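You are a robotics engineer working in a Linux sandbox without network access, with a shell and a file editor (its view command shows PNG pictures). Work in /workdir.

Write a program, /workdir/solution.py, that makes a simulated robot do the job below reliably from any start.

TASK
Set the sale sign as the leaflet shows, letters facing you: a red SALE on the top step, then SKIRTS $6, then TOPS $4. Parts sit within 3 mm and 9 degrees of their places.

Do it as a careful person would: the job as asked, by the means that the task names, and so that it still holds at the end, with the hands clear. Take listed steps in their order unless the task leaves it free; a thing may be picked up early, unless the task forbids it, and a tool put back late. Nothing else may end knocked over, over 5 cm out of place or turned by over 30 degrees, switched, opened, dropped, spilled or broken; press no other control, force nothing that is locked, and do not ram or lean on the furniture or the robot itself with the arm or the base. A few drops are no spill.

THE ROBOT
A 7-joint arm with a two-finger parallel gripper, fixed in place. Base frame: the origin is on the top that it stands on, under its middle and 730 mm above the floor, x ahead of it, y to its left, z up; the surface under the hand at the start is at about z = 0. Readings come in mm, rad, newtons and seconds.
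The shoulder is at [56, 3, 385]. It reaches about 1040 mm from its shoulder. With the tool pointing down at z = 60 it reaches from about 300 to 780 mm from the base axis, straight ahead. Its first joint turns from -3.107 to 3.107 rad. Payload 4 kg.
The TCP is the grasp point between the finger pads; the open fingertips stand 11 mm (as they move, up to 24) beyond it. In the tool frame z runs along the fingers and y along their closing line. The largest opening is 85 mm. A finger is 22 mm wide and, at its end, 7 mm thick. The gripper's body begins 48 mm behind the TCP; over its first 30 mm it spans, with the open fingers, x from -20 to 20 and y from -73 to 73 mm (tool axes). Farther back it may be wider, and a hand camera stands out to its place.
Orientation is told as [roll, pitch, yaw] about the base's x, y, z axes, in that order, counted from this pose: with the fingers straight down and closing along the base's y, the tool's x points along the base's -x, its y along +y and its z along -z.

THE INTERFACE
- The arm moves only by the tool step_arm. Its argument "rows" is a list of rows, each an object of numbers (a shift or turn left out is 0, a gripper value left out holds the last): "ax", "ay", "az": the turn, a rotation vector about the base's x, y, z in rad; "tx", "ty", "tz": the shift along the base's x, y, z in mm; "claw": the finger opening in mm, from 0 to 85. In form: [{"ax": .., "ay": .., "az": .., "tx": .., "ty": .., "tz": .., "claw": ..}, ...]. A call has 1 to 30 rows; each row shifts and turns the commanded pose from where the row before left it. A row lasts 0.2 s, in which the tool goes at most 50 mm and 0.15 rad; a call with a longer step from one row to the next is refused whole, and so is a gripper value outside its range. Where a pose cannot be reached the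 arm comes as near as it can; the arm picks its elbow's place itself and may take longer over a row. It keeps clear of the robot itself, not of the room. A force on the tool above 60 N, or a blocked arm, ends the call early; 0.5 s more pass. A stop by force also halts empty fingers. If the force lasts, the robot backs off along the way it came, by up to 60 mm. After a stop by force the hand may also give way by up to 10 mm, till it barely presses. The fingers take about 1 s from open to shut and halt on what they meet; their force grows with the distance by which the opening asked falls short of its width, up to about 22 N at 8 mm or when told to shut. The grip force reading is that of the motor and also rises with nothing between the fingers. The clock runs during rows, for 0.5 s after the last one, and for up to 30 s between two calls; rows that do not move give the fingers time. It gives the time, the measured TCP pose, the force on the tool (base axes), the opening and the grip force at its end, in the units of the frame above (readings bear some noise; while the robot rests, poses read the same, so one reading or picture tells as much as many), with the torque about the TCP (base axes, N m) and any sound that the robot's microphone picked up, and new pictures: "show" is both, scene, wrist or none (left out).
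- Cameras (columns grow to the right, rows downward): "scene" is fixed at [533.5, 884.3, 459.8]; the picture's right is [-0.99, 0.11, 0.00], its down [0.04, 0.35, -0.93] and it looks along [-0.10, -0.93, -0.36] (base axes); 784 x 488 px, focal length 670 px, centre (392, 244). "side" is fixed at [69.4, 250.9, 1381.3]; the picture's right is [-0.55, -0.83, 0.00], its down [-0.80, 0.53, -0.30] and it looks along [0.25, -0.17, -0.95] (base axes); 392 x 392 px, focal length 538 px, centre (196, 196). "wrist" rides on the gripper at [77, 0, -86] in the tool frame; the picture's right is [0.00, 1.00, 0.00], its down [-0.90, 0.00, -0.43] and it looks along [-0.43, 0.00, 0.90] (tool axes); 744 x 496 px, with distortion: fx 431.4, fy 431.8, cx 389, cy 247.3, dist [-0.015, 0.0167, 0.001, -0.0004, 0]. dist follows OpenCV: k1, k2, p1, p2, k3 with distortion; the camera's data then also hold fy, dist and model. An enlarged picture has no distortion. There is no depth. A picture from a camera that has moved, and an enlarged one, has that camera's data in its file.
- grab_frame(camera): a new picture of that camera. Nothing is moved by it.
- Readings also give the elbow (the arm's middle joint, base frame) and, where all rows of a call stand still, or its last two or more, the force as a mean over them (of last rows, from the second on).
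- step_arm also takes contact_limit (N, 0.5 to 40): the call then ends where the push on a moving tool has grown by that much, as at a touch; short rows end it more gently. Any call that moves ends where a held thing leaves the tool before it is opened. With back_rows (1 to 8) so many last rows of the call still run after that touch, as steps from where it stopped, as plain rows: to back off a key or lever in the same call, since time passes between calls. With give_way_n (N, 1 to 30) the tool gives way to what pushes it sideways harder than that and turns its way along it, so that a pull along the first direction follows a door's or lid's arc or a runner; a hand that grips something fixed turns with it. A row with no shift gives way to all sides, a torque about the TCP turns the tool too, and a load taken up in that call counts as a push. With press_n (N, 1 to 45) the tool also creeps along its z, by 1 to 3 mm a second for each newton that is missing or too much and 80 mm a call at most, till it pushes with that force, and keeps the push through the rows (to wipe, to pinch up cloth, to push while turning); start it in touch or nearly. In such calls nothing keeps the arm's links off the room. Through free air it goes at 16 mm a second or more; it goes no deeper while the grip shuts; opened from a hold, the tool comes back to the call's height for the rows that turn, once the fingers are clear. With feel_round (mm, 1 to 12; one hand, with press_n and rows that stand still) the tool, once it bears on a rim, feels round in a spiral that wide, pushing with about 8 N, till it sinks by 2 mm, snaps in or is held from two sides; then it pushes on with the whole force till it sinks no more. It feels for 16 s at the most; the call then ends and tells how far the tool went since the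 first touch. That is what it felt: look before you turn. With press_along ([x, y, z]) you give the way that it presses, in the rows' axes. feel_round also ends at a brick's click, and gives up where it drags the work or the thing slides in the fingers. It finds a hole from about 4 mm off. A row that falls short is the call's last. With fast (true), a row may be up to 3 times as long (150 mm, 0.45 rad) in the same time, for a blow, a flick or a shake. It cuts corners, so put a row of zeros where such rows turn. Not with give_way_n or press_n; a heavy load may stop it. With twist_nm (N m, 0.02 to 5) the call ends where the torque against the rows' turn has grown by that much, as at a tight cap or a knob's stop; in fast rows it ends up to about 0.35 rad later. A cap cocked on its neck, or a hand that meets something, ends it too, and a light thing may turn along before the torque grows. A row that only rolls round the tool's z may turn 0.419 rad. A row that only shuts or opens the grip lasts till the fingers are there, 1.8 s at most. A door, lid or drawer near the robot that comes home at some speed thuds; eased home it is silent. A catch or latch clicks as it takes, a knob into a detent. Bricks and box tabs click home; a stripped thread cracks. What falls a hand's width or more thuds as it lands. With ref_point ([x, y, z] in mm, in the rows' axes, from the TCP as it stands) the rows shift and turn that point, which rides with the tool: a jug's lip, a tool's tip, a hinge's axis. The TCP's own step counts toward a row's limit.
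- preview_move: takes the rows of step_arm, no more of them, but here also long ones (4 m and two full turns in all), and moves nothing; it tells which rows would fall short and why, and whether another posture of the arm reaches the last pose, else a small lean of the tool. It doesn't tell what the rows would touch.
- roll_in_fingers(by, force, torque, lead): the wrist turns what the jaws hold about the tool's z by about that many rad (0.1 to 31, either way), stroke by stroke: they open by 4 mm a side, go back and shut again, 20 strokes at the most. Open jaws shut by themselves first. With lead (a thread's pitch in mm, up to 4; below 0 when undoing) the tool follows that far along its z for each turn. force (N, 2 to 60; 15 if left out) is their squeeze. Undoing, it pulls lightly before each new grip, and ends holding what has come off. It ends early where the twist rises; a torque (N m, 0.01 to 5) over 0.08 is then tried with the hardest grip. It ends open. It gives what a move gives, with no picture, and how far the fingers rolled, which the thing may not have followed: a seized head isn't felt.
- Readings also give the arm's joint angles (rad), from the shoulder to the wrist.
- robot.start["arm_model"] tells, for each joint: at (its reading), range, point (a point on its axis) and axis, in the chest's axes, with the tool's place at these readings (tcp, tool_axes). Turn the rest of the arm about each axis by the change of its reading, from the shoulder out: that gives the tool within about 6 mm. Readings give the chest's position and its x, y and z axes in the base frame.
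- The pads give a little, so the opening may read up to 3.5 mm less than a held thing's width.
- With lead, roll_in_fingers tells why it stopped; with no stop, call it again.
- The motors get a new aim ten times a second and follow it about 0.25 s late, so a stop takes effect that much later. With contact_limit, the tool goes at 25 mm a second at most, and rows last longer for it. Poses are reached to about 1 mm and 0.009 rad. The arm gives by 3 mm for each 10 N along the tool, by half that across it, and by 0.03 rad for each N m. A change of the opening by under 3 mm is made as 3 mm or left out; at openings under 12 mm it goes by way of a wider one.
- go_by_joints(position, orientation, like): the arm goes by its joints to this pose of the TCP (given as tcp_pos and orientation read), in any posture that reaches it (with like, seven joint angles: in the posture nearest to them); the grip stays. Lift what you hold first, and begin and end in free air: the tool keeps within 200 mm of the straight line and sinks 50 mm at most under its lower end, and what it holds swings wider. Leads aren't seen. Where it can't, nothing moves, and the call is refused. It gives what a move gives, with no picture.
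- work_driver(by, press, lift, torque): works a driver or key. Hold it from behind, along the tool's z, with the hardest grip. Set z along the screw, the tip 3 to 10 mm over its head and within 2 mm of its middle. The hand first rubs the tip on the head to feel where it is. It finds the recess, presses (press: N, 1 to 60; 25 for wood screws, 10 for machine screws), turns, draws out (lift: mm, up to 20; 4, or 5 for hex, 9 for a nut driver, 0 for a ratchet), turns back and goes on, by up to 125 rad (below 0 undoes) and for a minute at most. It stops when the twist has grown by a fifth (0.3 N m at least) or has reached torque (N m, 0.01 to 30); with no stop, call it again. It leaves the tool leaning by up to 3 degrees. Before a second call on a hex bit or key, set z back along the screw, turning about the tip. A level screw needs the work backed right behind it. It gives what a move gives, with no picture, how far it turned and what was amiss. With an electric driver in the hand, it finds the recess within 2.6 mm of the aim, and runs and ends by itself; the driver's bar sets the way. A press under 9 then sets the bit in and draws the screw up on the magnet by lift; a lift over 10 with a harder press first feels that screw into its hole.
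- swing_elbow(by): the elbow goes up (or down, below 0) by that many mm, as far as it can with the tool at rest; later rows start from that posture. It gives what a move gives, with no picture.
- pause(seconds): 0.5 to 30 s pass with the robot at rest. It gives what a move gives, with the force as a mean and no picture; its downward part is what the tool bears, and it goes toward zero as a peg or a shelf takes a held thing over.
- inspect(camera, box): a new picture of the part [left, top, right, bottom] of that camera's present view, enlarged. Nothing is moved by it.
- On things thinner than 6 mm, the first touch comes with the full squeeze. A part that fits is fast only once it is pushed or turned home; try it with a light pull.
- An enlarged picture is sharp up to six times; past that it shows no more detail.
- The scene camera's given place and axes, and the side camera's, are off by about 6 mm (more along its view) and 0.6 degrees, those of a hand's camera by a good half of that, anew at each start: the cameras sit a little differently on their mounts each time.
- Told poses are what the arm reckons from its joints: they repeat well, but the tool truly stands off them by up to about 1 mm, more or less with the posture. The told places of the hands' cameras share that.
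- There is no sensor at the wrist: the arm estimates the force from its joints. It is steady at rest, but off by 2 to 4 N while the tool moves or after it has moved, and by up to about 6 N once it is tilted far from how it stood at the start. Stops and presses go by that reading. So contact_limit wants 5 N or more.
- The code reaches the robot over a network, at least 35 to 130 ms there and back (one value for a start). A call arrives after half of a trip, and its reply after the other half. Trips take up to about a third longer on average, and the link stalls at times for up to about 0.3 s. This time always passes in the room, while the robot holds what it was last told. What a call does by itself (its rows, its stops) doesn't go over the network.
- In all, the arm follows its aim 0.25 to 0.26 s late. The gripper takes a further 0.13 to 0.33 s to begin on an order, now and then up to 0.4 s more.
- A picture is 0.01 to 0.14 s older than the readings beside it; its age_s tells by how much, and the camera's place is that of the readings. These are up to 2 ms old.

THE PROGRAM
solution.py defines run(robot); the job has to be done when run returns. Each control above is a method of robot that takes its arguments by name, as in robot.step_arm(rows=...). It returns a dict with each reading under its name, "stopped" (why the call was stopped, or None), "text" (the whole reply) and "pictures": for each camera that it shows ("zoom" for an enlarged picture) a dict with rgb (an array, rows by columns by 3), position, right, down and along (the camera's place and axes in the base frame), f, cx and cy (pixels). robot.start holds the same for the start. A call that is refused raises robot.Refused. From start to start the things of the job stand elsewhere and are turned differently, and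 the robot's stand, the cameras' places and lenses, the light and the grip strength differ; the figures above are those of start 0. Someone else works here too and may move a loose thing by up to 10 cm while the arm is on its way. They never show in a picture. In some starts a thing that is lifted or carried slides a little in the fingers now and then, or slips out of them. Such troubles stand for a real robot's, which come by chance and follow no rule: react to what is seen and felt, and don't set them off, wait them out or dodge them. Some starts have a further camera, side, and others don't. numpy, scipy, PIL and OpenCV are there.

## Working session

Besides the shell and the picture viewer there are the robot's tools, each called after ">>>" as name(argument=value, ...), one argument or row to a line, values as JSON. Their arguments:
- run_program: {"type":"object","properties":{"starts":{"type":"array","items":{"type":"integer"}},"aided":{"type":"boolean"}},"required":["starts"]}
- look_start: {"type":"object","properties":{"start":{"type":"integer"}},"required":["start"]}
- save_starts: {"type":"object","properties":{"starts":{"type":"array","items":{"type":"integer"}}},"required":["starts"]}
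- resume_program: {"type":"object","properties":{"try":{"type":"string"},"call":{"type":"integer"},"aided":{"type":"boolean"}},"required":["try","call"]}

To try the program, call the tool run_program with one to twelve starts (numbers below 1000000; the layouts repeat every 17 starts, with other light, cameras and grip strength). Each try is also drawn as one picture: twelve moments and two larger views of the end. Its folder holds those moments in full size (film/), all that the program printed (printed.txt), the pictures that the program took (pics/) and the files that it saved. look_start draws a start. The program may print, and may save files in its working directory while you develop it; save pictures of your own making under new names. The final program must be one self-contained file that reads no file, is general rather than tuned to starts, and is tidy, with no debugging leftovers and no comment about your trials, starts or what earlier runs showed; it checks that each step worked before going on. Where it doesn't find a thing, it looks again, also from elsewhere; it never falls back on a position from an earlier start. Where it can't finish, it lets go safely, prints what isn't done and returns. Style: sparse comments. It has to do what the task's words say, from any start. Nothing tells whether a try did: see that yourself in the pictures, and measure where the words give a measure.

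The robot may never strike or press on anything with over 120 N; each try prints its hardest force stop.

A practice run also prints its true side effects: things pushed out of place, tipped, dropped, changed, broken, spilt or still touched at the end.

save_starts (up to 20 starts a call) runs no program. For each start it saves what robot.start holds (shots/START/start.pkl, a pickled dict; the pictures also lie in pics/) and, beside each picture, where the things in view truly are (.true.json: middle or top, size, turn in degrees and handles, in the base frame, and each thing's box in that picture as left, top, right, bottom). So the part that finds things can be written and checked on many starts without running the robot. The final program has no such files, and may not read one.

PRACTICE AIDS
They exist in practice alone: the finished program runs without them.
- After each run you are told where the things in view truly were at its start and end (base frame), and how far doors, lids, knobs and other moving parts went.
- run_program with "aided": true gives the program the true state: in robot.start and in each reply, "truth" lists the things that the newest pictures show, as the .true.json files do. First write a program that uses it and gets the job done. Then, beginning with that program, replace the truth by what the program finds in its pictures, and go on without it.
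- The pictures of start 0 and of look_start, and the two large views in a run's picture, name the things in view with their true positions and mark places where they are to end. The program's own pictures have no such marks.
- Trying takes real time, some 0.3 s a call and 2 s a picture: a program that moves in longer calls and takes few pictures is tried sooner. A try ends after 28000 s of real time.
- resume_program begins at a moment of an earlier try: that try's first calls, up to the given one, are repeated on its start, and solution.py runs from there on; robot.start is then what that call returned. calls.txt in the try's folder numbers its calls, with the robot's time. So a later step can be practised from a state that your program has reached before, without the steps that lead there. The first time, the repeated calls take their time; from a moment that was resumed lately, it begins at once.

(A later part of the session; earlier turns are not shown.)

```bash
cd /workdir; cat src/a_head.py src/b_arm.py src/c_view.py
```

```text
"""Sets the sale sign: reads the tiles in the racks and stands them in the slots of the stepped block."""
import itertools
from contextlib import suppress
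from dataclasses import dataclass

import cv2
import numpy as np
from scipy.spatial.transform import Rotation

# The sign, top step first: (colour, glyph, step, mm to the right of the block's middle).
SIGN = ([("red", g, 0, 37 * k - 55.5) for k, g in enumerate("SALE")]
        + [("white", g, 1, 37 * k - 146) for k, g in enumerate("SKIRTS")]
        + [("yellow", "$", 1, 109), ("yellow", "6", 1, 146)]
        + [("white", g, 2, 37 * k - 146) for k, g in enumerate("TOPS")]
        + [("yellow", "$", 2, 109), ("yellow", "4", 2, 146)])

# Sizes in mm. In the frame of a tile or a holder x runs to the reader's right, y away from the reader.
TILE = np.array([32.0, 8.0, 44.0])
SLOT = np.array([33.5, 9.5, 11.0])
UP = np.array([0.0, 0.0, 1.0])
DOWNWARD = np.diag([-1.0, 1.0, -1.0])


class Trouble(Exception):
    """Something that ends the job."""


class Setback(Trouble):
    """Something that another go may mend."""


class Blocked(Setback):
    pass


class Slipped(Setback):
    pass


def rot(vector):
    return Rotation.from_rotvec(np.asarray(vector, float)).as_matrix()


def rotvec(matrix):
    return Rotation.from_matrix(matrix).as_rotvec()


def spin(axis, angle):
    """Rotation about a unit axis, for one angle or an array of them."""
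    x, y, z = axis
    k = np.array([[0, -z, y], [z, 0, -x], [-y, x, 0]], float)
    a = np.asarray(angle, float)[..., None, None]
    return np.eye(3) + np.sin(a) * k + (1 - np.cos(a)) * (k @ k)


def rx(angle):
    return spin((1, 0, 0), angle)


def ry(angle):
    return spin((0, 1, 0), angle)


def rz(angle):
    return spin((0, 0, 1), angle)


def unit(v):
    return v / np.maximum(np.linalg.norm(v, axis=-1, keepdims=True), 1e-9)


def wrap(angle):
    return (angle + np.pi) % (2 * np.pi) - np.pi


def pose(p=(0, 0, 0), R=None):
    p = np.asarray(p, float)
    R = np.eye(3) if R is None else R
    T = np.zeros(np.broadcast_shapes(p.shape[:-1], R.shape[:-2]) + (4, 4))
    T[..., :3, :3], T[..., :3, 3], T[..., 3, 3] = R, p, 1
    return T


def inv(T):
    return np.linalg.inv(T)


def apply(T, points):
    return np.asarray(points, float) @ np.swapaxes(T[..., :3, :3], -1, -2) + (
        T[..., None, :3, 3] if T.ndim > 2 else T[:3, 3])


def shifted(T, shift):
    return pose(shift) @ T


def nudged(T, step):
    """T shifted by step[:3] and turned by step[3:], both in its own axes."""
    return T @ pose(step[:3], rot(step[3:]))


def bearing(v):
    return np.arctan2(v[1], v[0])


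def heading(T):
    return bearing(T[:3, 0])


def box_distance(points, low, high):
    d = np.maximum(np.asarray(low, float) - points, points - np.asarray(high, float))
    return np.linalg.norm(np.maximum(d, 0), axis=-1) + np.minimum(d.max(-1), 0)


# Balls that cover the hand: x, y, z in the tool frame and radius.
HAND = np.array([[0, 0, -250, 42], [0, 0, -200, 42], [0, 0, -150, 42], [0, 0, -100, 42], [55, 25, -165, 30],
                 [55, -25, -165, 30], [82, 0, -97, 20], [-52, 0, -100, 28], [0, 48, -62, 18], [0, -48, -62, 18],
                 [0, 22, -28, 20], [0, -22, -28, 20], [0, 0, 8, 22]], float)
FAR = 5000.0


class Arm:
    """Kinematics, and postures and paths that keep clear of the shelf, the walls and the robot's stand."""

    def __init__(self, start):
        model = start["arm_model"]
        chest = pose(start["chest position"], np.array(start["chest axes"], float).T)
        self.zero = np.array(model["at"])
        self.limits = np.array(model["range"])
        self.points = apply(chest, model["point"])
        self.axes = unit(np.array(model["axis"]) @ chest[:3, :3].T)
        self.tool = chest @ pose(model["tcp"], Rotation.from_matrix(np.array(model["tool_axes"]).T).as_matrix())
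        self.shoulder = np.array([*self.points[0, :2], self.points[1, 2]])
        self.upper = np.linalg.norm(self.points[3] - self.points[1])
        self.fore = np.linalg.norm(self.points[5] - self.points[3])
        self.hand = np.linalg.norm(self.tool[:3, 3] - self.points[5])
        self.bench = None

    def forward(self, q):
        q = np.atleast_2d(q)
        T = pose(np.zeros((len(q), 3)))
        points, axes = [], []
        for k in range(7):
            points.append(T[:, :3, :3] @ self.points[k] + T[:, :3, 3])
            axes.append(T[:, :3, :3] @ self.axes[k])
            R = spin(self.axes[k], q[:, k] - self.zero[k])
            T = T @ pose(self.points[k] - R @ self.points[k], R)
        return T @ self.tool, np.stack(points, 1), np.stack(axes, 1)

    def follow(self, q, T, rounds=4):
        """The joints nearest to q that give the poses T, and whether they do."""
        q = np.array(np.atleast_2d(q))
        for k in range(rounds + 1):
            now, points, axes = self.forward(q)
            miss = np.hstack([(T[..., :3, 3] - now[:, :3, 3]) / 300,
                              rotvec(T[..., :3, :3] @ now[:, :3, :3].transpose(0, 2, 1))])
            if k < rounds:
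                J = np.concatenate([np.cross(axes, now[:, None, :3, 3] - points) / 300, axes], 2)
                step = J @ np.linalg.solve(J.transpose(0, 2, 1) @ J + 1e-5 * np.eye(6), miss[..., None])
                q += np.clip(step[..., 0], -0.3, 0.3)
        inside = np.all((q > self.limits[:, 0] + 0.02) & (q < self.limits[:, 1] - 0.02), 1)
        return q, inside & (q[:, 3] > 0.25) & (np.abs(miss).max(1) < 2e-3)

    def inverse(self, T, elbow_height):
        """Joints with the elbow swung to the left, down to the given height."""
        wrist = T[:, :3, 3] - self.hand * T[:, :3, 2] - self.shoulder
        d = np.linalg.norm(wrist, axis=1, keepdims=True)
        n = wrist / d
        a = np.clip((self.upper ** 2 - self.fore ** 2 + d * d) / (2 * d), 0, self.upper - 1)
        radius = np.sqrt(self.upper ** 2 - a * a)
        left = unit(np.cross(UP, n))
        up = np.cross(n, left)
        c = np.clip((elbow_height[:, None] - self.shoulder[2] - a * n[:, 2:]) / (radius * up[:, 2:] + 1e-9), -1, 1)
        elbow = a * n + radius * (c * up + np.sqrt(1 - c * c) * left)

        def polar(v):
            return np.arctan2(v[:, 1], v[:, 0]), np.arctan2(np.hypot(v[:, 0], v[:, 1]), v[:, 2])

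        q1, q2 = polar(elbow)
        R = rz(q1) @ ry(q2)
        q3, q4 = polar(np.einsum("nji,nj->ni", R, wrist - elbow))
        R = R @ rz(q3) @ ry(q4)
        q5, q6 = polar(np.einsum("nji,nj->ni", R, T[:, :3, 2]))
        R = R @ rz(q5) @ ry(q6)
        q7, _ = polar(np.einsum("nji,nj->ni", R, -T[:, :3, 0]))
        return self.follow(np.stack([q1, q2, -q3, q4, -q5, q6, -q7], 1), T)

    def room(self, q, floor=None):
        """Least gap between the arm and what is around it; below floor the bench counts as filled."""
        T, points, axes = self.forward(q)
        t = np.linspace(0, 1, 7)[None, 1:, None]
        upper = points[:, 1:2] + t * (points[:, 3:4] - points[:, 1:2])
        fore = points[:, 3:4] + t * (points[:, 5:6] - points[:, 3:4])
        elbow = points[:, 3:4] + np.array([[-20], [20]]) * axes[:, 3:4]
        balls = np.concatenate([upper, elbow, fore, apply(T, HAND[:, :3])], 1)
        radii = np.r_[50, 50, 50, 50, 52, 52, 52, 52, 52, 46, 46, 44, 44, 52, HAND[:, 3]]
        mast = np.hypot(balls[..., 0] + 59, balls[..., 1] - 160) - 35
        column = np.hypot(np.linalg.norm(balls[..., :2] - self.shoulder[:2], axis=-1),
                          np.maximum(balls[..., 2] - self.shoulder[2], 0)) - 55
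        column[:, :6] = FAR
        along, rest = unit(points[:, 3:4] - points[:, 1:2]), balls - points[:, 1:2]
        itself = np.linalg.norm(rest - along * np.clip((rest * along).sum(2, keepdims=True), 0, self.upper), axis=2) - 62
        itself[:, :14] = FAR
        gaps = [mast, column, itself, box_distance(balls, (-90, -115, 0), (120, 215, 106)) + 12, balls[..., 2] + 25,
                box_distance(balls, (-90, 110, 760), (15, 210, 860))]
        if floor is not None:
            gaps.append(balls[..., 2] - floor + 15)
        if self.bench is not None:
            b = apply(inv(self.bench), balls)
            leaflet = np.maximum((135 + 0.6 * b[..., 2] - b[..., 1]) / 1.17,
                                 box_distance(b, (-230, 0, 0), (260, FAR, 265)))
            gaps += [box_distance(b, (-FAR, -65, 605), (FAR, FAR, FAR)), 360 - b[..., 1], 690 - b[..., 0], leaflet + 10]
        return (np.min(gaps, 0) - radii).min(1)

    def postures(self, routes):
        """For each route, a row of poses, the roomiest joints to begin it with and the least room along it."""
        extra = np.array([0, -45, -100, 45, 100, 180])
        many = np.repeat(routes, len(extra), 0)
        first, ok = self.inverse(many[:, 0], np.minimum(430 + 0.55 * many[:, 0, 2, 3], 525) + np.tile(extra, len(routes)))
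        q, room = first.copy(), np.where(ok & (np.abs(first[:, 5]) < 1.86), self.room(first), -FAR)
        for k in range(1, many.shape[1]):
            live = room > -20
            if live.any():
                q[live], ok = self.follow(q[live], many[live, k])
                room[live] = np.minimum(room[live], np.where(ok, self.room(q[live]), -FAR))
        room = room.reshape(len(routes), -1)
        best = np.argmax(np.minimum(room, 25) - np.abs(extra) / 50, 1)
        rows = np.arange(len(routes))
        return first.reshape(len(routes), -1, 7)[rows, best], room[rows, best]

    def path(self, a, b, floor, seed=0):
        """Joint waypoints from a to b. The shoulder changes sides with the upper arm upright, clear of the shelf."""
        if a[1] * b[1] > 0:
            return self.leg(a, b, floor, seed)

        def hubs(way):
            sides = [way if q[1] > 0 else np.clip(way + 2.9 * np.sign(q[0]), -2.9, 2.9) for q in (a, b)]
            return np.array([[q1, 0, q1 - way, 2.35, 0, np.pi - 2.35, b[6]] for q1 in sides])

        ways = wrap(heading(self.bench) + np.pi - np.radians(np.arange(0, 45, 3)))
        first, second = max(map(hubs, ways), key=lambda h: min(self.room(h).min(), 25) - abs(h[0, 0] - h[0, 2] - ways[4]))
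        return self.leg(a, first, floor, seed) + [second] + self.leg(second, b, floor, seed)

    def leg(self, a, b, floor, seed):
        """Bends the straight way through a few waypoints until it has room, by the cross-entropy method."""
        ends = np.array([a, b])
        at_ends = self.room(ends, floor)
        rng = np.random.default_rng(seed)

        def lack(ways, count):
            t = np.linspace(0, 1, count)[:, None]
            line = (ways[:, :-1, None] * (1 - t) + ways[:, 1:, None] * t).reshape(-1, 7)
            need = np.minimum(22, (at_ends - 2 + 25 * np.abs(line[:, None] - ends).max(2)).min(1))
            return np.maximum(need - self.room(line, floor), 0).reshape(len(ways), -1)

        def complete(vias):
            q = vias.reshape(-1, 7).copy()
            down = -(rz(q[:, 0]) @ ry(q[:, 1]) @ rz(-q[:, 2]) @ ry(q[:, 3]))[:, 2]
            q[:, 4], q[:, 5] = -np.arctan2(down[:, 1], down[:, 0]), np.arccos(down[:, 2])
            q = np.clip(q, self.limits[:, 0] + 0.08, self.limits[:, 1] - 0.08).reshape(vias.shape)
            return np.concatenate([np.tile(a, (len(q), 1, 1)), q, np.tile(b, (len(q), 1, 1))], 1)

        best = ends, lack(ends[None], 60).max() + (100 if seed else 0)
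        for count, spread in ((1, 0.15), (2, 0.4), (2, 0.9), (3, 0.6), (3, 1.0), (3, 1.0)):
            if best[1] < 3:
                break
            mean = np.linspace(a, b, count + 2)[1:-1]
            width = spread * np.tile([1, 0.6, 1, 0.6, 0, 0, 0], (count, 1))
            for _ in range(6 * count + 2):
                vias = rng.normal(mean, width, (60 * count, count, 7))
                ways = complete(vias)
                short = lack(ways, 12)
                length = np.linalg.norm(np.diff(ways, axis=1)[..., :6], axis=2).sum(1)
                order = np.argsort(short.max(1) + 2 * short.mean(1) + 3 * length)[:8 * count]
                mean, width = vias[order].mean(0), 0.4 * width + 0.7 * vias[order].std(0)
                worst = lack(ways[order[:1]], 40).max()
                if worst < best[1]:
                    best = ways[order[0]], worst
                if best[1] < 1:
                    break
        if best[1] > 10:
            raise Blocked("no clear way for the arm")
        return list(best[0][1:])




def camera_pose(picture):
    axes = np.array([picture[k] for k in ("right", "down", "along")], float).T
    return pose(picture["position"], Rotation.from_matrix(axes).as_matrix())


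class View:
    """A picture with its camera; hand holds the boxes of the gripper that hide a part of it."""

    def __init__(self, picture, offset=(0, 0, 0), hand=()):
        self.pose = shifted(camera_pose(picture), offset)
        self.eye = self.pose[:3, 3]
        self.focal = np.array([picture["f"], picture.get("fy") or picture["f"]])
        self.centre = np.array([picture["cx"], picture["cy"]])
        self.rgb = np.asarray(picture["rgb"], np.float32)
        if picture.get("dist") is not None:
            lens = np.vstack([np.c_[np.diag(self.focal), self.centre], UP])
            self.rgb = cv2.undistort(self.rgb, lens, np.array(picture["dist"], float))
        self.size = np.array(self.rgb.shape[1::-1])
        self.hand = list(hand)
        log = np.log(cv2.GaussianBlur(self.rgb, (0, 0), 0.8) + 4)
        self.tone = np.dstack([log[..., 1], log[..., 0] - log[..., 1], log[..., 1] - log[..., 2]])
        some = self.tone[::4, ::4].reshape(-1, 3)
        some = some[(some[:, 0] > np.median(some[:, 0])) & (some[:, 0] < np.log(250))]
        self.tone -= np.median(some[np.argsort(np.abs(some[:, 1:] - 0.05).sum(1))[:len(some) // 3 + 1]], 0)

    def pixels(self, points):
        p = (points - self.eye) @ self.pose[:3, :3]
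        return p[..., :2] / np.maximum(p[..., 2:], 1) * self.focal + self.centre

    def frames(self, uv, margin=4):
        return np.all((uv > margin) & (uv < self.size - 1 - margin), -1)

    def sees(self, points, boxes=()):
        """Whether points are in the picture and behind none of the boxes, each given as (pose, low, high)."""
        clear = self.frames(self.pixels(points))
        for T, low, high in self.hand + list(boxes):
            start, end = apply(inv(T), self.eye), apply(inv(T), points + 0.6 * unit(self.eye - points))
            t = (np.array([low, high]) - start) / (end - start + 1e-9)[..., None, :]
            clear &= t.min(-2).max(-1) > np.minimum(t.max(-2).min(-1), 1)
        return clear

    def sample(self, image, uv):
        flat = np.clip(uv, -9, 9999).reshape(len(uv), -1, 2).astype(np.float32)
        return cv2.remap(image, flat, None, cv2.INTER_LINEAR, borderMode=cv2.BORDER_REPLICATE).reshape(
            uv.shape[:-1] + image.shape[2:])


def line(a, b, piece, signed=False):
    """Pieces of an edge as rows of (middle, half length, signed). A signed edge is brighter on its left."""
    a, b = np.array(a, float), np.array(b, float)
    n = max(1, int(round(np.linalg.norm(b - a) / piece)))
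    return np.c_[a + (np.arange(n)[:, None] + 0.5) / n * (b - a), np.tile([*(b - a) * 0.3 / n, signed], (n, 1))]


def rim(low, high, z, pieces, signed=False):
    corners = [(low[0], low[1], z), (low[0], high[1], z), (high[0], high[1], z), (high[0], low[1], z)]
    return np.vstack([line(corners[k - 1], corners[k], pieces[k % 2], signed) for k in range(4)])


def carried(T, edges):
    return np.c_[apply(T, edges[:, :3]), edges[:, 3:6] @ T[:3, :3].T, edges[:, 6]]


def across(view, edges):
    """The ends of edge pieces in the picture, and their normals there."""
    a, b = view.pixels(edges[:, :3] - edges[:, 3:6]), view.pixels(edges[:, :3] + edges[:, 3:6])
    return a, b, unit((b - a)[:, ::-1] * (1, -1))


def contrast(slope, signed):
    return np.where(signed > 0, slope.mean(-1), np.linalg.norm(slope, axis=-1) / 1.5)


def trace(view, edges, reach):
    """The best step in the picture within reach px of each edge piece: place, normal and strength."""
    a, b, normal = across(view, edges)
    offsets = np.arange(-reach - 1, reach + 1.1, 0.5)
    along = a[:, None] + np.linspace(0, 1, 5)[:, None] * (b - a)[:, None]
    profile = view.sample(view.rgb, along[:, :, None] + offsets[:, None] * normal[:, None, None]).mean(1)
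    slope = contrast(profile[:, 2:] - profile[:, :-2], edges[:, 6:]) / (profile.mean((1, 2))[:, None] + 15)
    peak = (slope[:, 1:-1] >= slope[:, :-2]) & (slope[:, 1:-1] >= slope[:, 2:])
    worth = peak * slope[:, 1:-1] * (1 - 0.6 * (offsets[2:-2] / reach) ** 2)
    rows, k = np.arange(len(edges)), worth.argmax(1)
    left, top, right = (slope[rows, k + j] for j in range(3))
    shift = offsets[k + 2] + np.clip(0.25 * (right - left) / np.maximum(2 * top - left - right, 1e-6), -0.25, 0.25)
    return (a + b) / 2 + shift[:, None] * normal, normal, peak[rows, k] * top


def fit(view, edges, T, spread, reaches=(6, 3, 2)):
    """Moves T, by about spread at most, till the edges lie on the picture's; tells which of them do."""
    if len(edges) < 3:
        return T, np.zeros(len(edges), bool)
    step, prior = np.zeros(6), np.diag(np.asarray(spread, float) ** -2)
    probes = np.diag([0.1] * 3 + [0.001] * 3)
    for reach in reaches:
        found, normal, strength = trace(view, carried(nudged(T, step), edges), reach)

        def miss(x):
            return ((view.pixels(apply(nudged(T, x), edges[:, :3])) - found) * normal).sum(1)

        for scale in (0.8, 0.4, 0.25):
            r = miss(step)
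            J = np.array([(miss(step + d) - r) / d.sum() for d in probes])
            weight = np.clip(strength / 0.05, 0, 1) ** 2 / (1 + (r / (scale * reach)) ** 2) ** 2
            step = step - np.linalg.solve(J * weight @ J.T + prior, J * weight @ r + prior @ step)
    return nudged(T, step), (np.abs(miss(step)) < 1) & (strength > 0.02)


def comb(view, edges, poses, blur):
    """For each of many like poses, how well the edges meet steps in the blurred picture."""
    image = cv2.GaussianBlur(np.log(view.rgb + 15), (0, 0), blur)
    slopes = np.dstack(np.gradient(image, axis=(1, 0))) * blur
    normal = across(view, carried(poses[len(poses) // 2], edges))[2].astype(np.float32)
    uv = view.pixels(apply(poses, edges[:, :3]))
    u, v = np.moveaxis(np.clip(uv + 0.5, 0, view.size - 1).astype(int), -1, 0)
    slope = slopes[v, u]
    slope = slope[..., :3] * normal[:, :1] + slope[..., 3:] * normal[:, 1:]
    return (np.tanh(contrast(slope, edges[:, 6]) / 0.06) * view.frames(uv)).mean(1)


def grid(*axes):
    return np.stack(np.meshgrid(*axes, indexing="ij"), -1).reshape(-1, len(axes))


def span(reach, step):
    return np.arange(-(reach // step), reach // step + 1) * step


def finger_tip(opening):
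    return np.sqrt(57 ** 2 - (opening / 2 - 6) ** 2) - 33


def hand_boxes(tool, opening):
    y, z = opening / 2, finger_tip(opening)
    return [(tool, (-13, y - 1, z - 42), (13, y + 20, z + 2)), (tool, (-13, -y - 20, z - 42), (13, 1 - y, z + 2)),
            (tool, (-20, -80, -70), (20, 80, z - 37))]


def camera_offset(view, tool, opening):
    """How far the hand camera truly is from its told place, in tool axes, found from the finger pads."""
    edges, tip = [], finger_tip(opening) - 2.9
    for side in (-1, 1):
        face, inner, outer = side * (opening / 2 + np.array([0, 1.3, 6.35]))
        edges += [line(*[(11, inner, tip), (11, inner, tip - 35)][::side], 5, True),
                  line(*[(11, outer, tip - 35), (11, outer, tip - 12)][::side], 5, True),
                  line((11, inner, tip), (11, outer, tip), 1.7), line((11, inner, tip - 35), (11, outer, tip - 35), 1.7),
                  line((-11, face, tip - 4), (-11, face, tip - 28), 6)]
    edges = np.vstack(edges)
    poses = tool @ pose(grid(*[span(7, 0.5)] * 3))
    marks = comb(view, edges, poses, 1.5)
    T, good = fit(view, edges, poses[marks.argmax()], [2] * 3 + [0.003] * 3, (3, 2, 2))
    return -apply(inv(tool), apply(T, (0, 0, 10))) + (0, 0, 10), good.mean()
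```

```bash
cd /workdir; cat src/d_glyph.py src/d_holder.py src/e_hand.py src/f_grasp.py
```

```text
# The tiles' typeface: 18 rows of 16 cells, each 1.4 mm square, centred 29.3 mm above the foot.
GLYPHS = {
    "$": "0000018007e01ff01d301d001d000f8007f001f801b819381db81ff80ff0018001000000",
    "3": "000007e00ff01e781c380038003800f003e001f000780038003c3c3c1e781ff807e00000",
    "4": "000000f001f001f003f0077006700e700c70187038703dfc3ffc3ffc0070007000700000",
    "5": "00001ff81ff01c001c001c001dc01ff01ff80838003c003c003c3c381ff81ff007e00000",
    "6": "000003e00ff00c301c00180018003ff03ff83c383c381c3c1c381c381f780ff007e00000",
    "A": "000003c007e007e007e00ff00e700e701e781c381ffc3ffc3ffc381e781e700e700e0000",
    "C": "000003f00ff81e3c380e7800700070007000700070007000780e3c0e1f3c0ff807e00000",
    "E": "00007ffc7ffe7ffc7800780078007c007ffc7ffc7fe878007800780078007ffe7ffe0000",
    "I": "0000038003800380038003c003c003c003c003c003c003c003c003c003c003c003c00000",
    "K": "000060187038707070e071c073807f807f807bc071e070e070f07078703c701e000e0000",
    "L": "180038003c003c003c003c003c003c003c003c003c00380038003c003e003ffc3ffc0060",
    "N": "0000380c780c7c0c7e0c7e0c770c730c738c71cc71cc70ec70fe707e707e703e201c0000",
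    "O": "000000000ff01ff8381c780e700e700e700e700e700e700e381e3c3c1ff80ff000000000",
    "P": "00003ff03ff8783c781e780e781e781e783c7ff87ff07800780078007800780078000000",
    "R": "00003fc07ff8783c701c700e700e701c7e387ff07bf0707070787038701c701e300c0000",
    "S": "00000ff01ff8383c381c38003c003f801ff003fc003c001e101e781e3c3c3ffc0ff00000",
    "T": "00007ffe7ffe03c003c003c003c003c003c003c003c003c003c003c003c003c003c00000",
}


def stencil(code):
    cells = np.unpackbits(np.frombuffer(bytes.fromhex(code), np.uint8)).reshape(18, 16).astype(np.float32)
    return cv2.GaussianBlur(np.pad(np.kron(cells, np.ones((2, 2), np.float32)), ((0, 0), (2, 2))), (0, 0), 1.1)


STENCILS = {glyph: stencil(code) for glyph, code in GLYPHS.items()}


def colour_of(view, points):
    _, red, yellow = np.median(view.sample(view.tone, view.pixels(points)[None])[0], 0)
    return "red" if red > 0.55 else "yellow" if yellow > 0.42 else "white"


def read_face(view, T, tile=None):
    """The tile whose foot is at T as (colour, glyph), and how well its face matches that, or the given tile."""
    colour = tile[0] if tile else colour_of(view, apply(T, grid(span(10, 2), span(2, 1), [TILE[2]])))
    face = grid(29.3 - span(14.7, 0.7), span(14.7, 0.7), [-TILE[1] / 2])[:, [1, 2, 0]]
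    side = int(len(face) ** 0.5)
    ink = np.log(view.sample(view.rgb, view.pixels(apply(T, face)).reshape(side, side, 2))[..., 1] + 60)
    ink = cv2.morphologyEx(ink if colour == "red" else -ink, cv2.MORPH_TOPHAT, np.ones((11, 15)))
    mark, glyph = max((cv2.matchTemplate(ink, STENCILS[g], cv2.TM_CCOEFF_NORMED).max(), g)
                      for g in (tile[1] if tile else STENCILS))
    return (colour, glyph), mark


TILE_BOX = (-TILE[0] / 2, -TILE[1] / 2, 0), (TILE[0] / 2, TILE[1] / 2, TILE[2])
UNREAD = ("unread", "tile")


def ramp(x, low, high):
    return np.clip((x - low) / (high - low), 0, 1)


def level(T):
    return pose((*T[:2, 3], 0), rz(heading(T)))


class Holder:
    """The block or a rack: decks as (low corner, high corner), slots by the middle of their mouth."""

    def __init__(self, name, decks, slots, tile=None):
        self.name, self.decks, self.slots = name, np.array(decks, float), np.array(slots, float)
        self.tiles = [tile] * len(slots)
        self.low, self.high = self.decks[:, 0].min(0), self.decks[:, 1].max(0)
        self.pose = None

    def seat(self, k):
        """The pose of a tile's foot in slot k, in the holder's frame."""
        return pose(self.slots[k] - UP * SLOT[2])

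    def corners(self):
        return apply(self.pose, grid(*zip(self.low, self.high)))

    def boxes(self, T):
        filled = [(T @ self.seat(k), *TILE_BOX) for k, tile in enumerate(self.tiles) if tile]
        return [(T, low, high) for low, high in self.decks] + filled

    def slot_edges(self, k, filled):
        mouth = self.slots[k]
        size, z = (TILE, mouth[2] + TILE[2] - SLOT[2]) if filled else (SLOT, mouth[2])
        return rim(mouth - size / 2, mouth + size / 2, z, (8, 4), not filled)

    def edges(self, view, T):
        """The edges that show with the holder at T."""
        edges = np.vstack([rim(low, high, high[2], (16, 10)) for low, high in self.decks]
                          + [self.slot_edges(k, tile) for k, tile in enumerate(self.tiles)])
        return edges[view.sees(apply(T, edges[:, :3]), self.boxes(T))]

    def shows(self, view, T, k, filled):
        """The share of the edges of a tile's top, or of an empty slot, that the picture has at slot k."""
        edges = carried(T, self.slot_edges(k, filled))
        edges = edges[view.frames(view.pixels(edges[:, :3])) & view.sees(edges[:, :3] + 2 * unit(view.eye - edges[:, :3]))]
        if len(edges) < 4:
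            return 0.0
        play = 1 + 1.2 * view.focal[0] / np.linalg.norm(edges[0, :3] - view.eye)
        return np.mean(trace(view, edges, play)[2] > 0.035)

    def wood(self, view):
        light, red, yellow = np.moveaxis(view.tone, -1, 0)
        pale = ramp((yellow - red) / 0.09 + (light + 0.7) / 0.4, -0.8, 0.8)
        wood = ramp(red, 0.06, 0.15) * ramp(2 * red - yellow, -0.1, 0.05)
        return wood * np.where(red > 0.55, self.name != "block", 1 - pale if self.name == "block" else pale)

    def patches(self, view, centre, reach, count):
        """Places and turns at which the holder's outline best covers wood of its colour."""
        wood, xs = self.wood(view).astype(np.float32), span(reach + 200, 5)
        maps = []
        for z in (0, 0.7 * self.high[2], self.high[2]):
            points = (grid(xs, xs, [z]) + (*centre[:2], 0)).reshape(len(xs), len(xs), 3)
            maps.append(view.sample(wood, view.pixels(points)) * view.sees(points))
        cell, yaws = grid(span(215, 5), span(215, 5), [1]), np.radians(np.arange(0, 180, 4))
        marks = []
        for yaw in yaws:
            gap = box_distance(cell @ rz(yaw), (*self.low[:2], -FAR), (*self.high[:2], FAR)).reshape(87, 87)
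            inner, ring = (gap < 0) * np.where(gap > -25, 1, 0.4), (gap > 4) & (gap < 24)
            marks.append(cv2.filter2D(maps[1], -1, inner / inner.sum())
                         - cv2.filter2D(np.minimum(maps[0], maps[2]), -1, 0.5 * ring / ring.sum()))
        turn, mark, found = np.argmax(marks, 0), np.max(marks, 0), []
        x, y = np.meshgrid(xs, xs, indexing="ij")
        mark[np.hypot(x, y) > reach] = -1
        for _ in range(count):
            at = np.unravel_index(mark.argmax(), mark.shape)
            found.append((mark[at], pose((centre[0] + x[at], centre[1] + y[at], 0), rz(yaws[turn[at]]))))
            mark[np.hypot(x - x[at], y - y[at]) < 150] = -1
        return found

    def settle(self, view, T, reach, turn):
        """Fits the holder's edges near T; gives the pose and the share of them met, along or across it."""
        edges = self.edges(view, T)
        if len(edges) < 12:
            return T, 0.0
        if reach:
            step = max(1.0, reach / 8)
            x, y, yaw = grid(span(reach, step), span(reach, step), span(turn, step / self.high[0])).T
            poses = T @ pose(np.c_[x, y, 0 * x], rz(yaw))
            blur = max(1.0, 0.5 * step * view.focal[0] / np.linalg.norm(T[:3, 3] - view.eye))
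            T = poses[comb(view, edges[::1 + len(edges) // 250], poses, blur).argmax()]
        spread = (20, 20, 1.5 if view.hand else 12, 0.006, 0.006, 0.1) if reach else (1.5, 1.5, 1, 0.003, 0.003, 0.005)
        for reaches in ((6, 4), (3, 2)):
            edges = self.edges(view, T)
            T, good = fit(view, edges, T, spread, reaches)
        crease = (np.cross(UP, edges[:, 3:6]) * (apply(inv(T), view.eye) - edges[:, :3])).sum(1) > 0
        due, lengthwise = good | ~crease | (edges[:, 6] > 0), edges[:, 3] != 0
        return T, min((good[part].sum() + 1) / (due[part].sum() + 2) for part in (lengthwise, ~lengthwise))

    def search(self, view, centre, reach, known):
        """The best fit within reach of a place; turned much as before if the turn is known, else any way."""
        fits = [(self.pose, 0.0)]
        turns = np.arange(0, 2 * np.pi, np.pi if self.name == "block" else np.pi / 2)
        for mark, T in self.patches(view, centre, reach, 2):
            off = np.abs(wrap(heading(T) + turns - heading(self.pose)))
            if mark > 0.15:
                fits += [self.settle(view, T @ pose(R=rz(turn)), 16, 0.1) for turn in turns[np.argsort(off)[:2 - known]]]
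        return max(fits, key=lambda f: f[1])


def sign_block():
    decks = [((-175, 25 - 50 * k, 0), (175, 75 - 50 * k, 56 - 20 * k)) for k in range(3)]
    return Holder("block", decks, [(x, 50 - 50 * k, 56 - 20 * k) for _, _, k, x in SIGN])


def tile_rack(name):
    slots = [(43 * (column - 1.5), 58 * row, 16) for row in (-1, 0, 1) for column in range(4)]
    return Holder(name, [((-90, -87, 0), (90, 87, 16))], slots, UNREAD)


MOUNT = pose((77, 0, -86.3), np.array([(0, 1, 0), (-0.90283, 0, -0.43), (-0.43, 0, 0.90283)]).T)
CARRY = 165.0
FLOOR = 115.0


class Hand:
    """Moves the tool and takes its pictures. aim is the commanded pose, tool the measured one."""

    def __init__(self, robot):
        self.robot, self.arm = robot, Arm(robot.start)
        self.offset, self.holding = np.zeros(3), False
        self.note(robot.start)
        self.aim = self.tool

    def note(self, reply):
        self.reply, self.q, self.opening = reply, np.array(reply["joint angles"]), reply["grip_width"]
        self.tool = pose(reply["tcp_pos"], Rotation.from_euler("xyz", reply["orientation"]).as_matrix() @ DOWNWARD)
        self.picture = (reply.get("pictures") or {}).get("wrist")
        if reply["stopped"]:
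            self.aim = self.tool
        if self.holding and (self.opening < 4 or "left the tool" in str(reply["stopped"])):
            self.holding = False
            raise Slipped("the tile slipped out")
        return not reply["stopped"]

    def look(self):
        if self.picture is None:
            self.picture = self.robot.grab_frame(camera="wrist")["pictures"]["wrist"]
        self.tool = camera_pose(self.picture) @ inv(MOUNT)
        return View(self.picture, self.tool[:3, :3] @ self.offset, hand_boxes(self.tool, self.opening))

    def rows(self, route, step=40.0):
        rows = []
        for A, B in zip([self.aim, *route], route):
            move = np.r_[B[:3, 3] - A[:3, 3], rotvec(B[:3, :3] @ A[:3, :3].T)]
            n = int(max(np.linalg.norm(move[:3]) / step, np.linalg.norm(move[3:]) / 0.12)) + 1
            rows += [dict(zip(("tx", "ty", "tz", "ax", "ay", "az"), (move / n).tolist())) for _ in range(n)]
        return rows

    def glide(self, *route, step=40.0, claw=None, **options):
        """Straight through the poses; false if stopped."""
        rows = self.rows(route, step)
        if claw is not None:
            rows[0]["claw"] = claw
        self.aim = route[-1]
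        return all(self.note(self.robot.step_arm(rows=rows[k:k + 30], **options)) for k in range(0, len(rows), 30))

    def grip(self, claw):
        self.holding = False
        self.note(self.robot.step_arm(rows=[{"claw": claw}]))

    def clasp(self, width):
        """Shuts the fingers on something of that width, or opens them again."""
        before = self.opening
        self.grip(0)
        say("  grip", self.opening, self.reply["gripper_force"])
        if not -4 < self.opening - width < 3:
            self.grip(before)
            raise Setback("the fingers missed the tile")
        self.holding = True

    def go_over(self, tool):
        """Goes to the gate above a pose, in a posture from which the arm gets down to it; gives the gate."""
        gate, q, room = (x[0] for x in approaches(self.arm, tool[None]))
        if room > 0 and self.travel(q):
            preview = self.robot.preview_move(rows=self.rows([shifted(tool, UP * LIFT), tool], 20))
            if "every row is in reach" in preview["text"].lower():
                return gate
        raise Blocked("the place is out of reach")

    def travel(self, goal):
        """Goes to the given joint angles along a planned path; false if there is none."""
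        for seed in range(3):
            try:
                return all(self.swing(q) for q in self.arm.path(self.q, goal, FLOOR, seed))
            except (self.robot.Refused, Blocked):
                pass
        return False

    def swing(self, goal):
        """Straight in joint space, in parts so short that the robot finds no cause for a way of its own."""
        start = self.q
        for parts in range(int(np.abs(goal - start).max() / 1.6) + 1, 12):
            line = np.linspace(start, goal, 8 * parts + 1)
            z = self.arm.forward(line)[0][:, 2, 3]
            if np.all(np.minimum(z[:-1:8], z[8::8]) - z[:-1].reshape(parts, 8).min(1) < 25):
                break
        for q in line[8::8]:
            T = self.arm.forward(q)[0][0]
            turn = Rotation.from_matrix(T[:3, :3] @ DOWNWARD).as_euler("xyz")
            reply = self.robot.go_by_joints(position=T[:3, 3].tolist(), orientation=turn.tolist(), like=q.tolist())
            self.aim = T
            if not self.note(reply):
                return False
        return True

    def vantage(self, points, seed, front=None):
        """Goes where the camera has all the points in view and, with front, looks at upright faces turned that way."""
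        rng, n = np.random.default_rng(seed), 20000
        R = rot(rng.normal(0, 0.25, (n, 3)) * (1, 1, 0)) @ rz(rng.uniform(-np.pi, np.pi, n)) @ DOWNWARD
        ray = np.c_[rng.uniform(-0.5, 0.5, n), rng.uniform(-0.35, -0.1, n), np.ones(n)] * rng.uniform(180, 420, (n, 1))
        T = pose(points.mean(0) - (R @ apply(MOUNT, ray)[..., None])[..., 0], R)
        eye = T @ MOUNT
        seen = apply(inv(eye), points)
        x, y = seen[..., 0] / seen[..., 2], seen[..., 1] / seen[..., 2]
        cost = ray[:, 2] / 100 + 3 * (1 + R[:, 2, 2]) + 30 * np.maximum.reduce([np.abs(x) - 0.78, -0.53 - y, y - 0.08, 0 * x]).max(1)
        if front is not None:
            back = unit(eye[:, None, :3, 3] - points)
            slant = np.arctan2(back @ front, back[..., 2])
            cost += 20 * np.maximum.reduce([0.4 - back @ front, slant - 0.85, 0 * slant]).max(1)
        cost += FAR * (T[:, 2, 3] < CARRY) + rng.uniform(0, min(seed, 2), n)
        some = np.argsort(cost)[:400]
        q, room = self.arm.postures(T[some, None])
        cost = cost[some] + 0.3 * np.abs(q - self.q).max(1) + FAR * (room < 25)
        for k in np.argsort(cost)[:5]:
            if cost[k] < FAR and self.travel(q[k]):
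                return self.look()
        return None


def grasp(lean, side):
    """The tool in the frame of a tile's foot: leaning in the tile's plane, the camera on its right (side 1) or left."""
    R = ry(np.radians(lean)) @ rz(np.pi * (side > 0)) @ DOWNWARD
    return pose(UP * (TILE[2] - 11) - 12 * R[:, 2], R)


STYLES = np.array([(lean, side) for side in (1, -1) for lean in range(-44, 45, 4) if lean * side < 33])
GRASPS = np.array([grasp(*style) for style in STYLES])
LIFT = 55.0
AJAR = 24.0


def choose(*rooms):
    """Given the room that each grasp has at some slots, the cost and the number of the best grasp for all of them."""
    (lean, side), room = STYLES.T, np.min(rooms, 0)
    cost = 0.3 * np.abs(lean) + 4 * (lean * side < 0) + (side < 0) - np.minimum(room, 18) + FAR * (room < 6)
    return cost.min(), int(cost.argmin())


def approaches(arm, tools):
    """For each tool pose at a slot: the gate above it, the joints there and the room on the way down."""
    outward = tools[:, :3, 3] - arm.hand * tools[:, :3, 2] - arm.shoulder
    outward = unit(outward * (1, 1, 0))
    routes = []
    for k in (0, 35, 70):
        gate = shifted(tools, k * outward + UP * np.maximum(CARRY - tools[:, 2:3, 3], LIFT + 20))
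        lift = shifted(tools, UP * LIFT)
        routes.append(np.stack([gate, (gate + lift) / 2, lift, (lift + tools) / 2, tools], 1))
    routes = np.stack(routes, 1)
    q, room = arm.postures(routes.reshape(-1, 5, 4, 4))
    room = room.reshape(-1, 3)
    rows, best = np.arange(len(tools)), np.argmax(np.minimum(room, 20) - [0, 2, 4], 1)
    return routes[rows, best, 0], q.reshape(-1, 3, 7)[rows, best], room[rows, best]


def held_edges(view, T):
    """The edges of a tile at T that show when it is seen edge on."""
    x, y, z = TILE / (2, 2, 1) * (np.sign(apply(inv(T), view.eye)[0]), 1, 1)
    edges = [line((u, -y, w), (u, y, w), 1.6)[1:-1] for u, w in ((x, 1), (x, z), (-x, z))]
    for v in (-y, y):
        edges += [line((x, v, 0), (x, v, z), 5), line((x, v, z), (-x, v, z), 5)]
    return np.vstack(edges)
```

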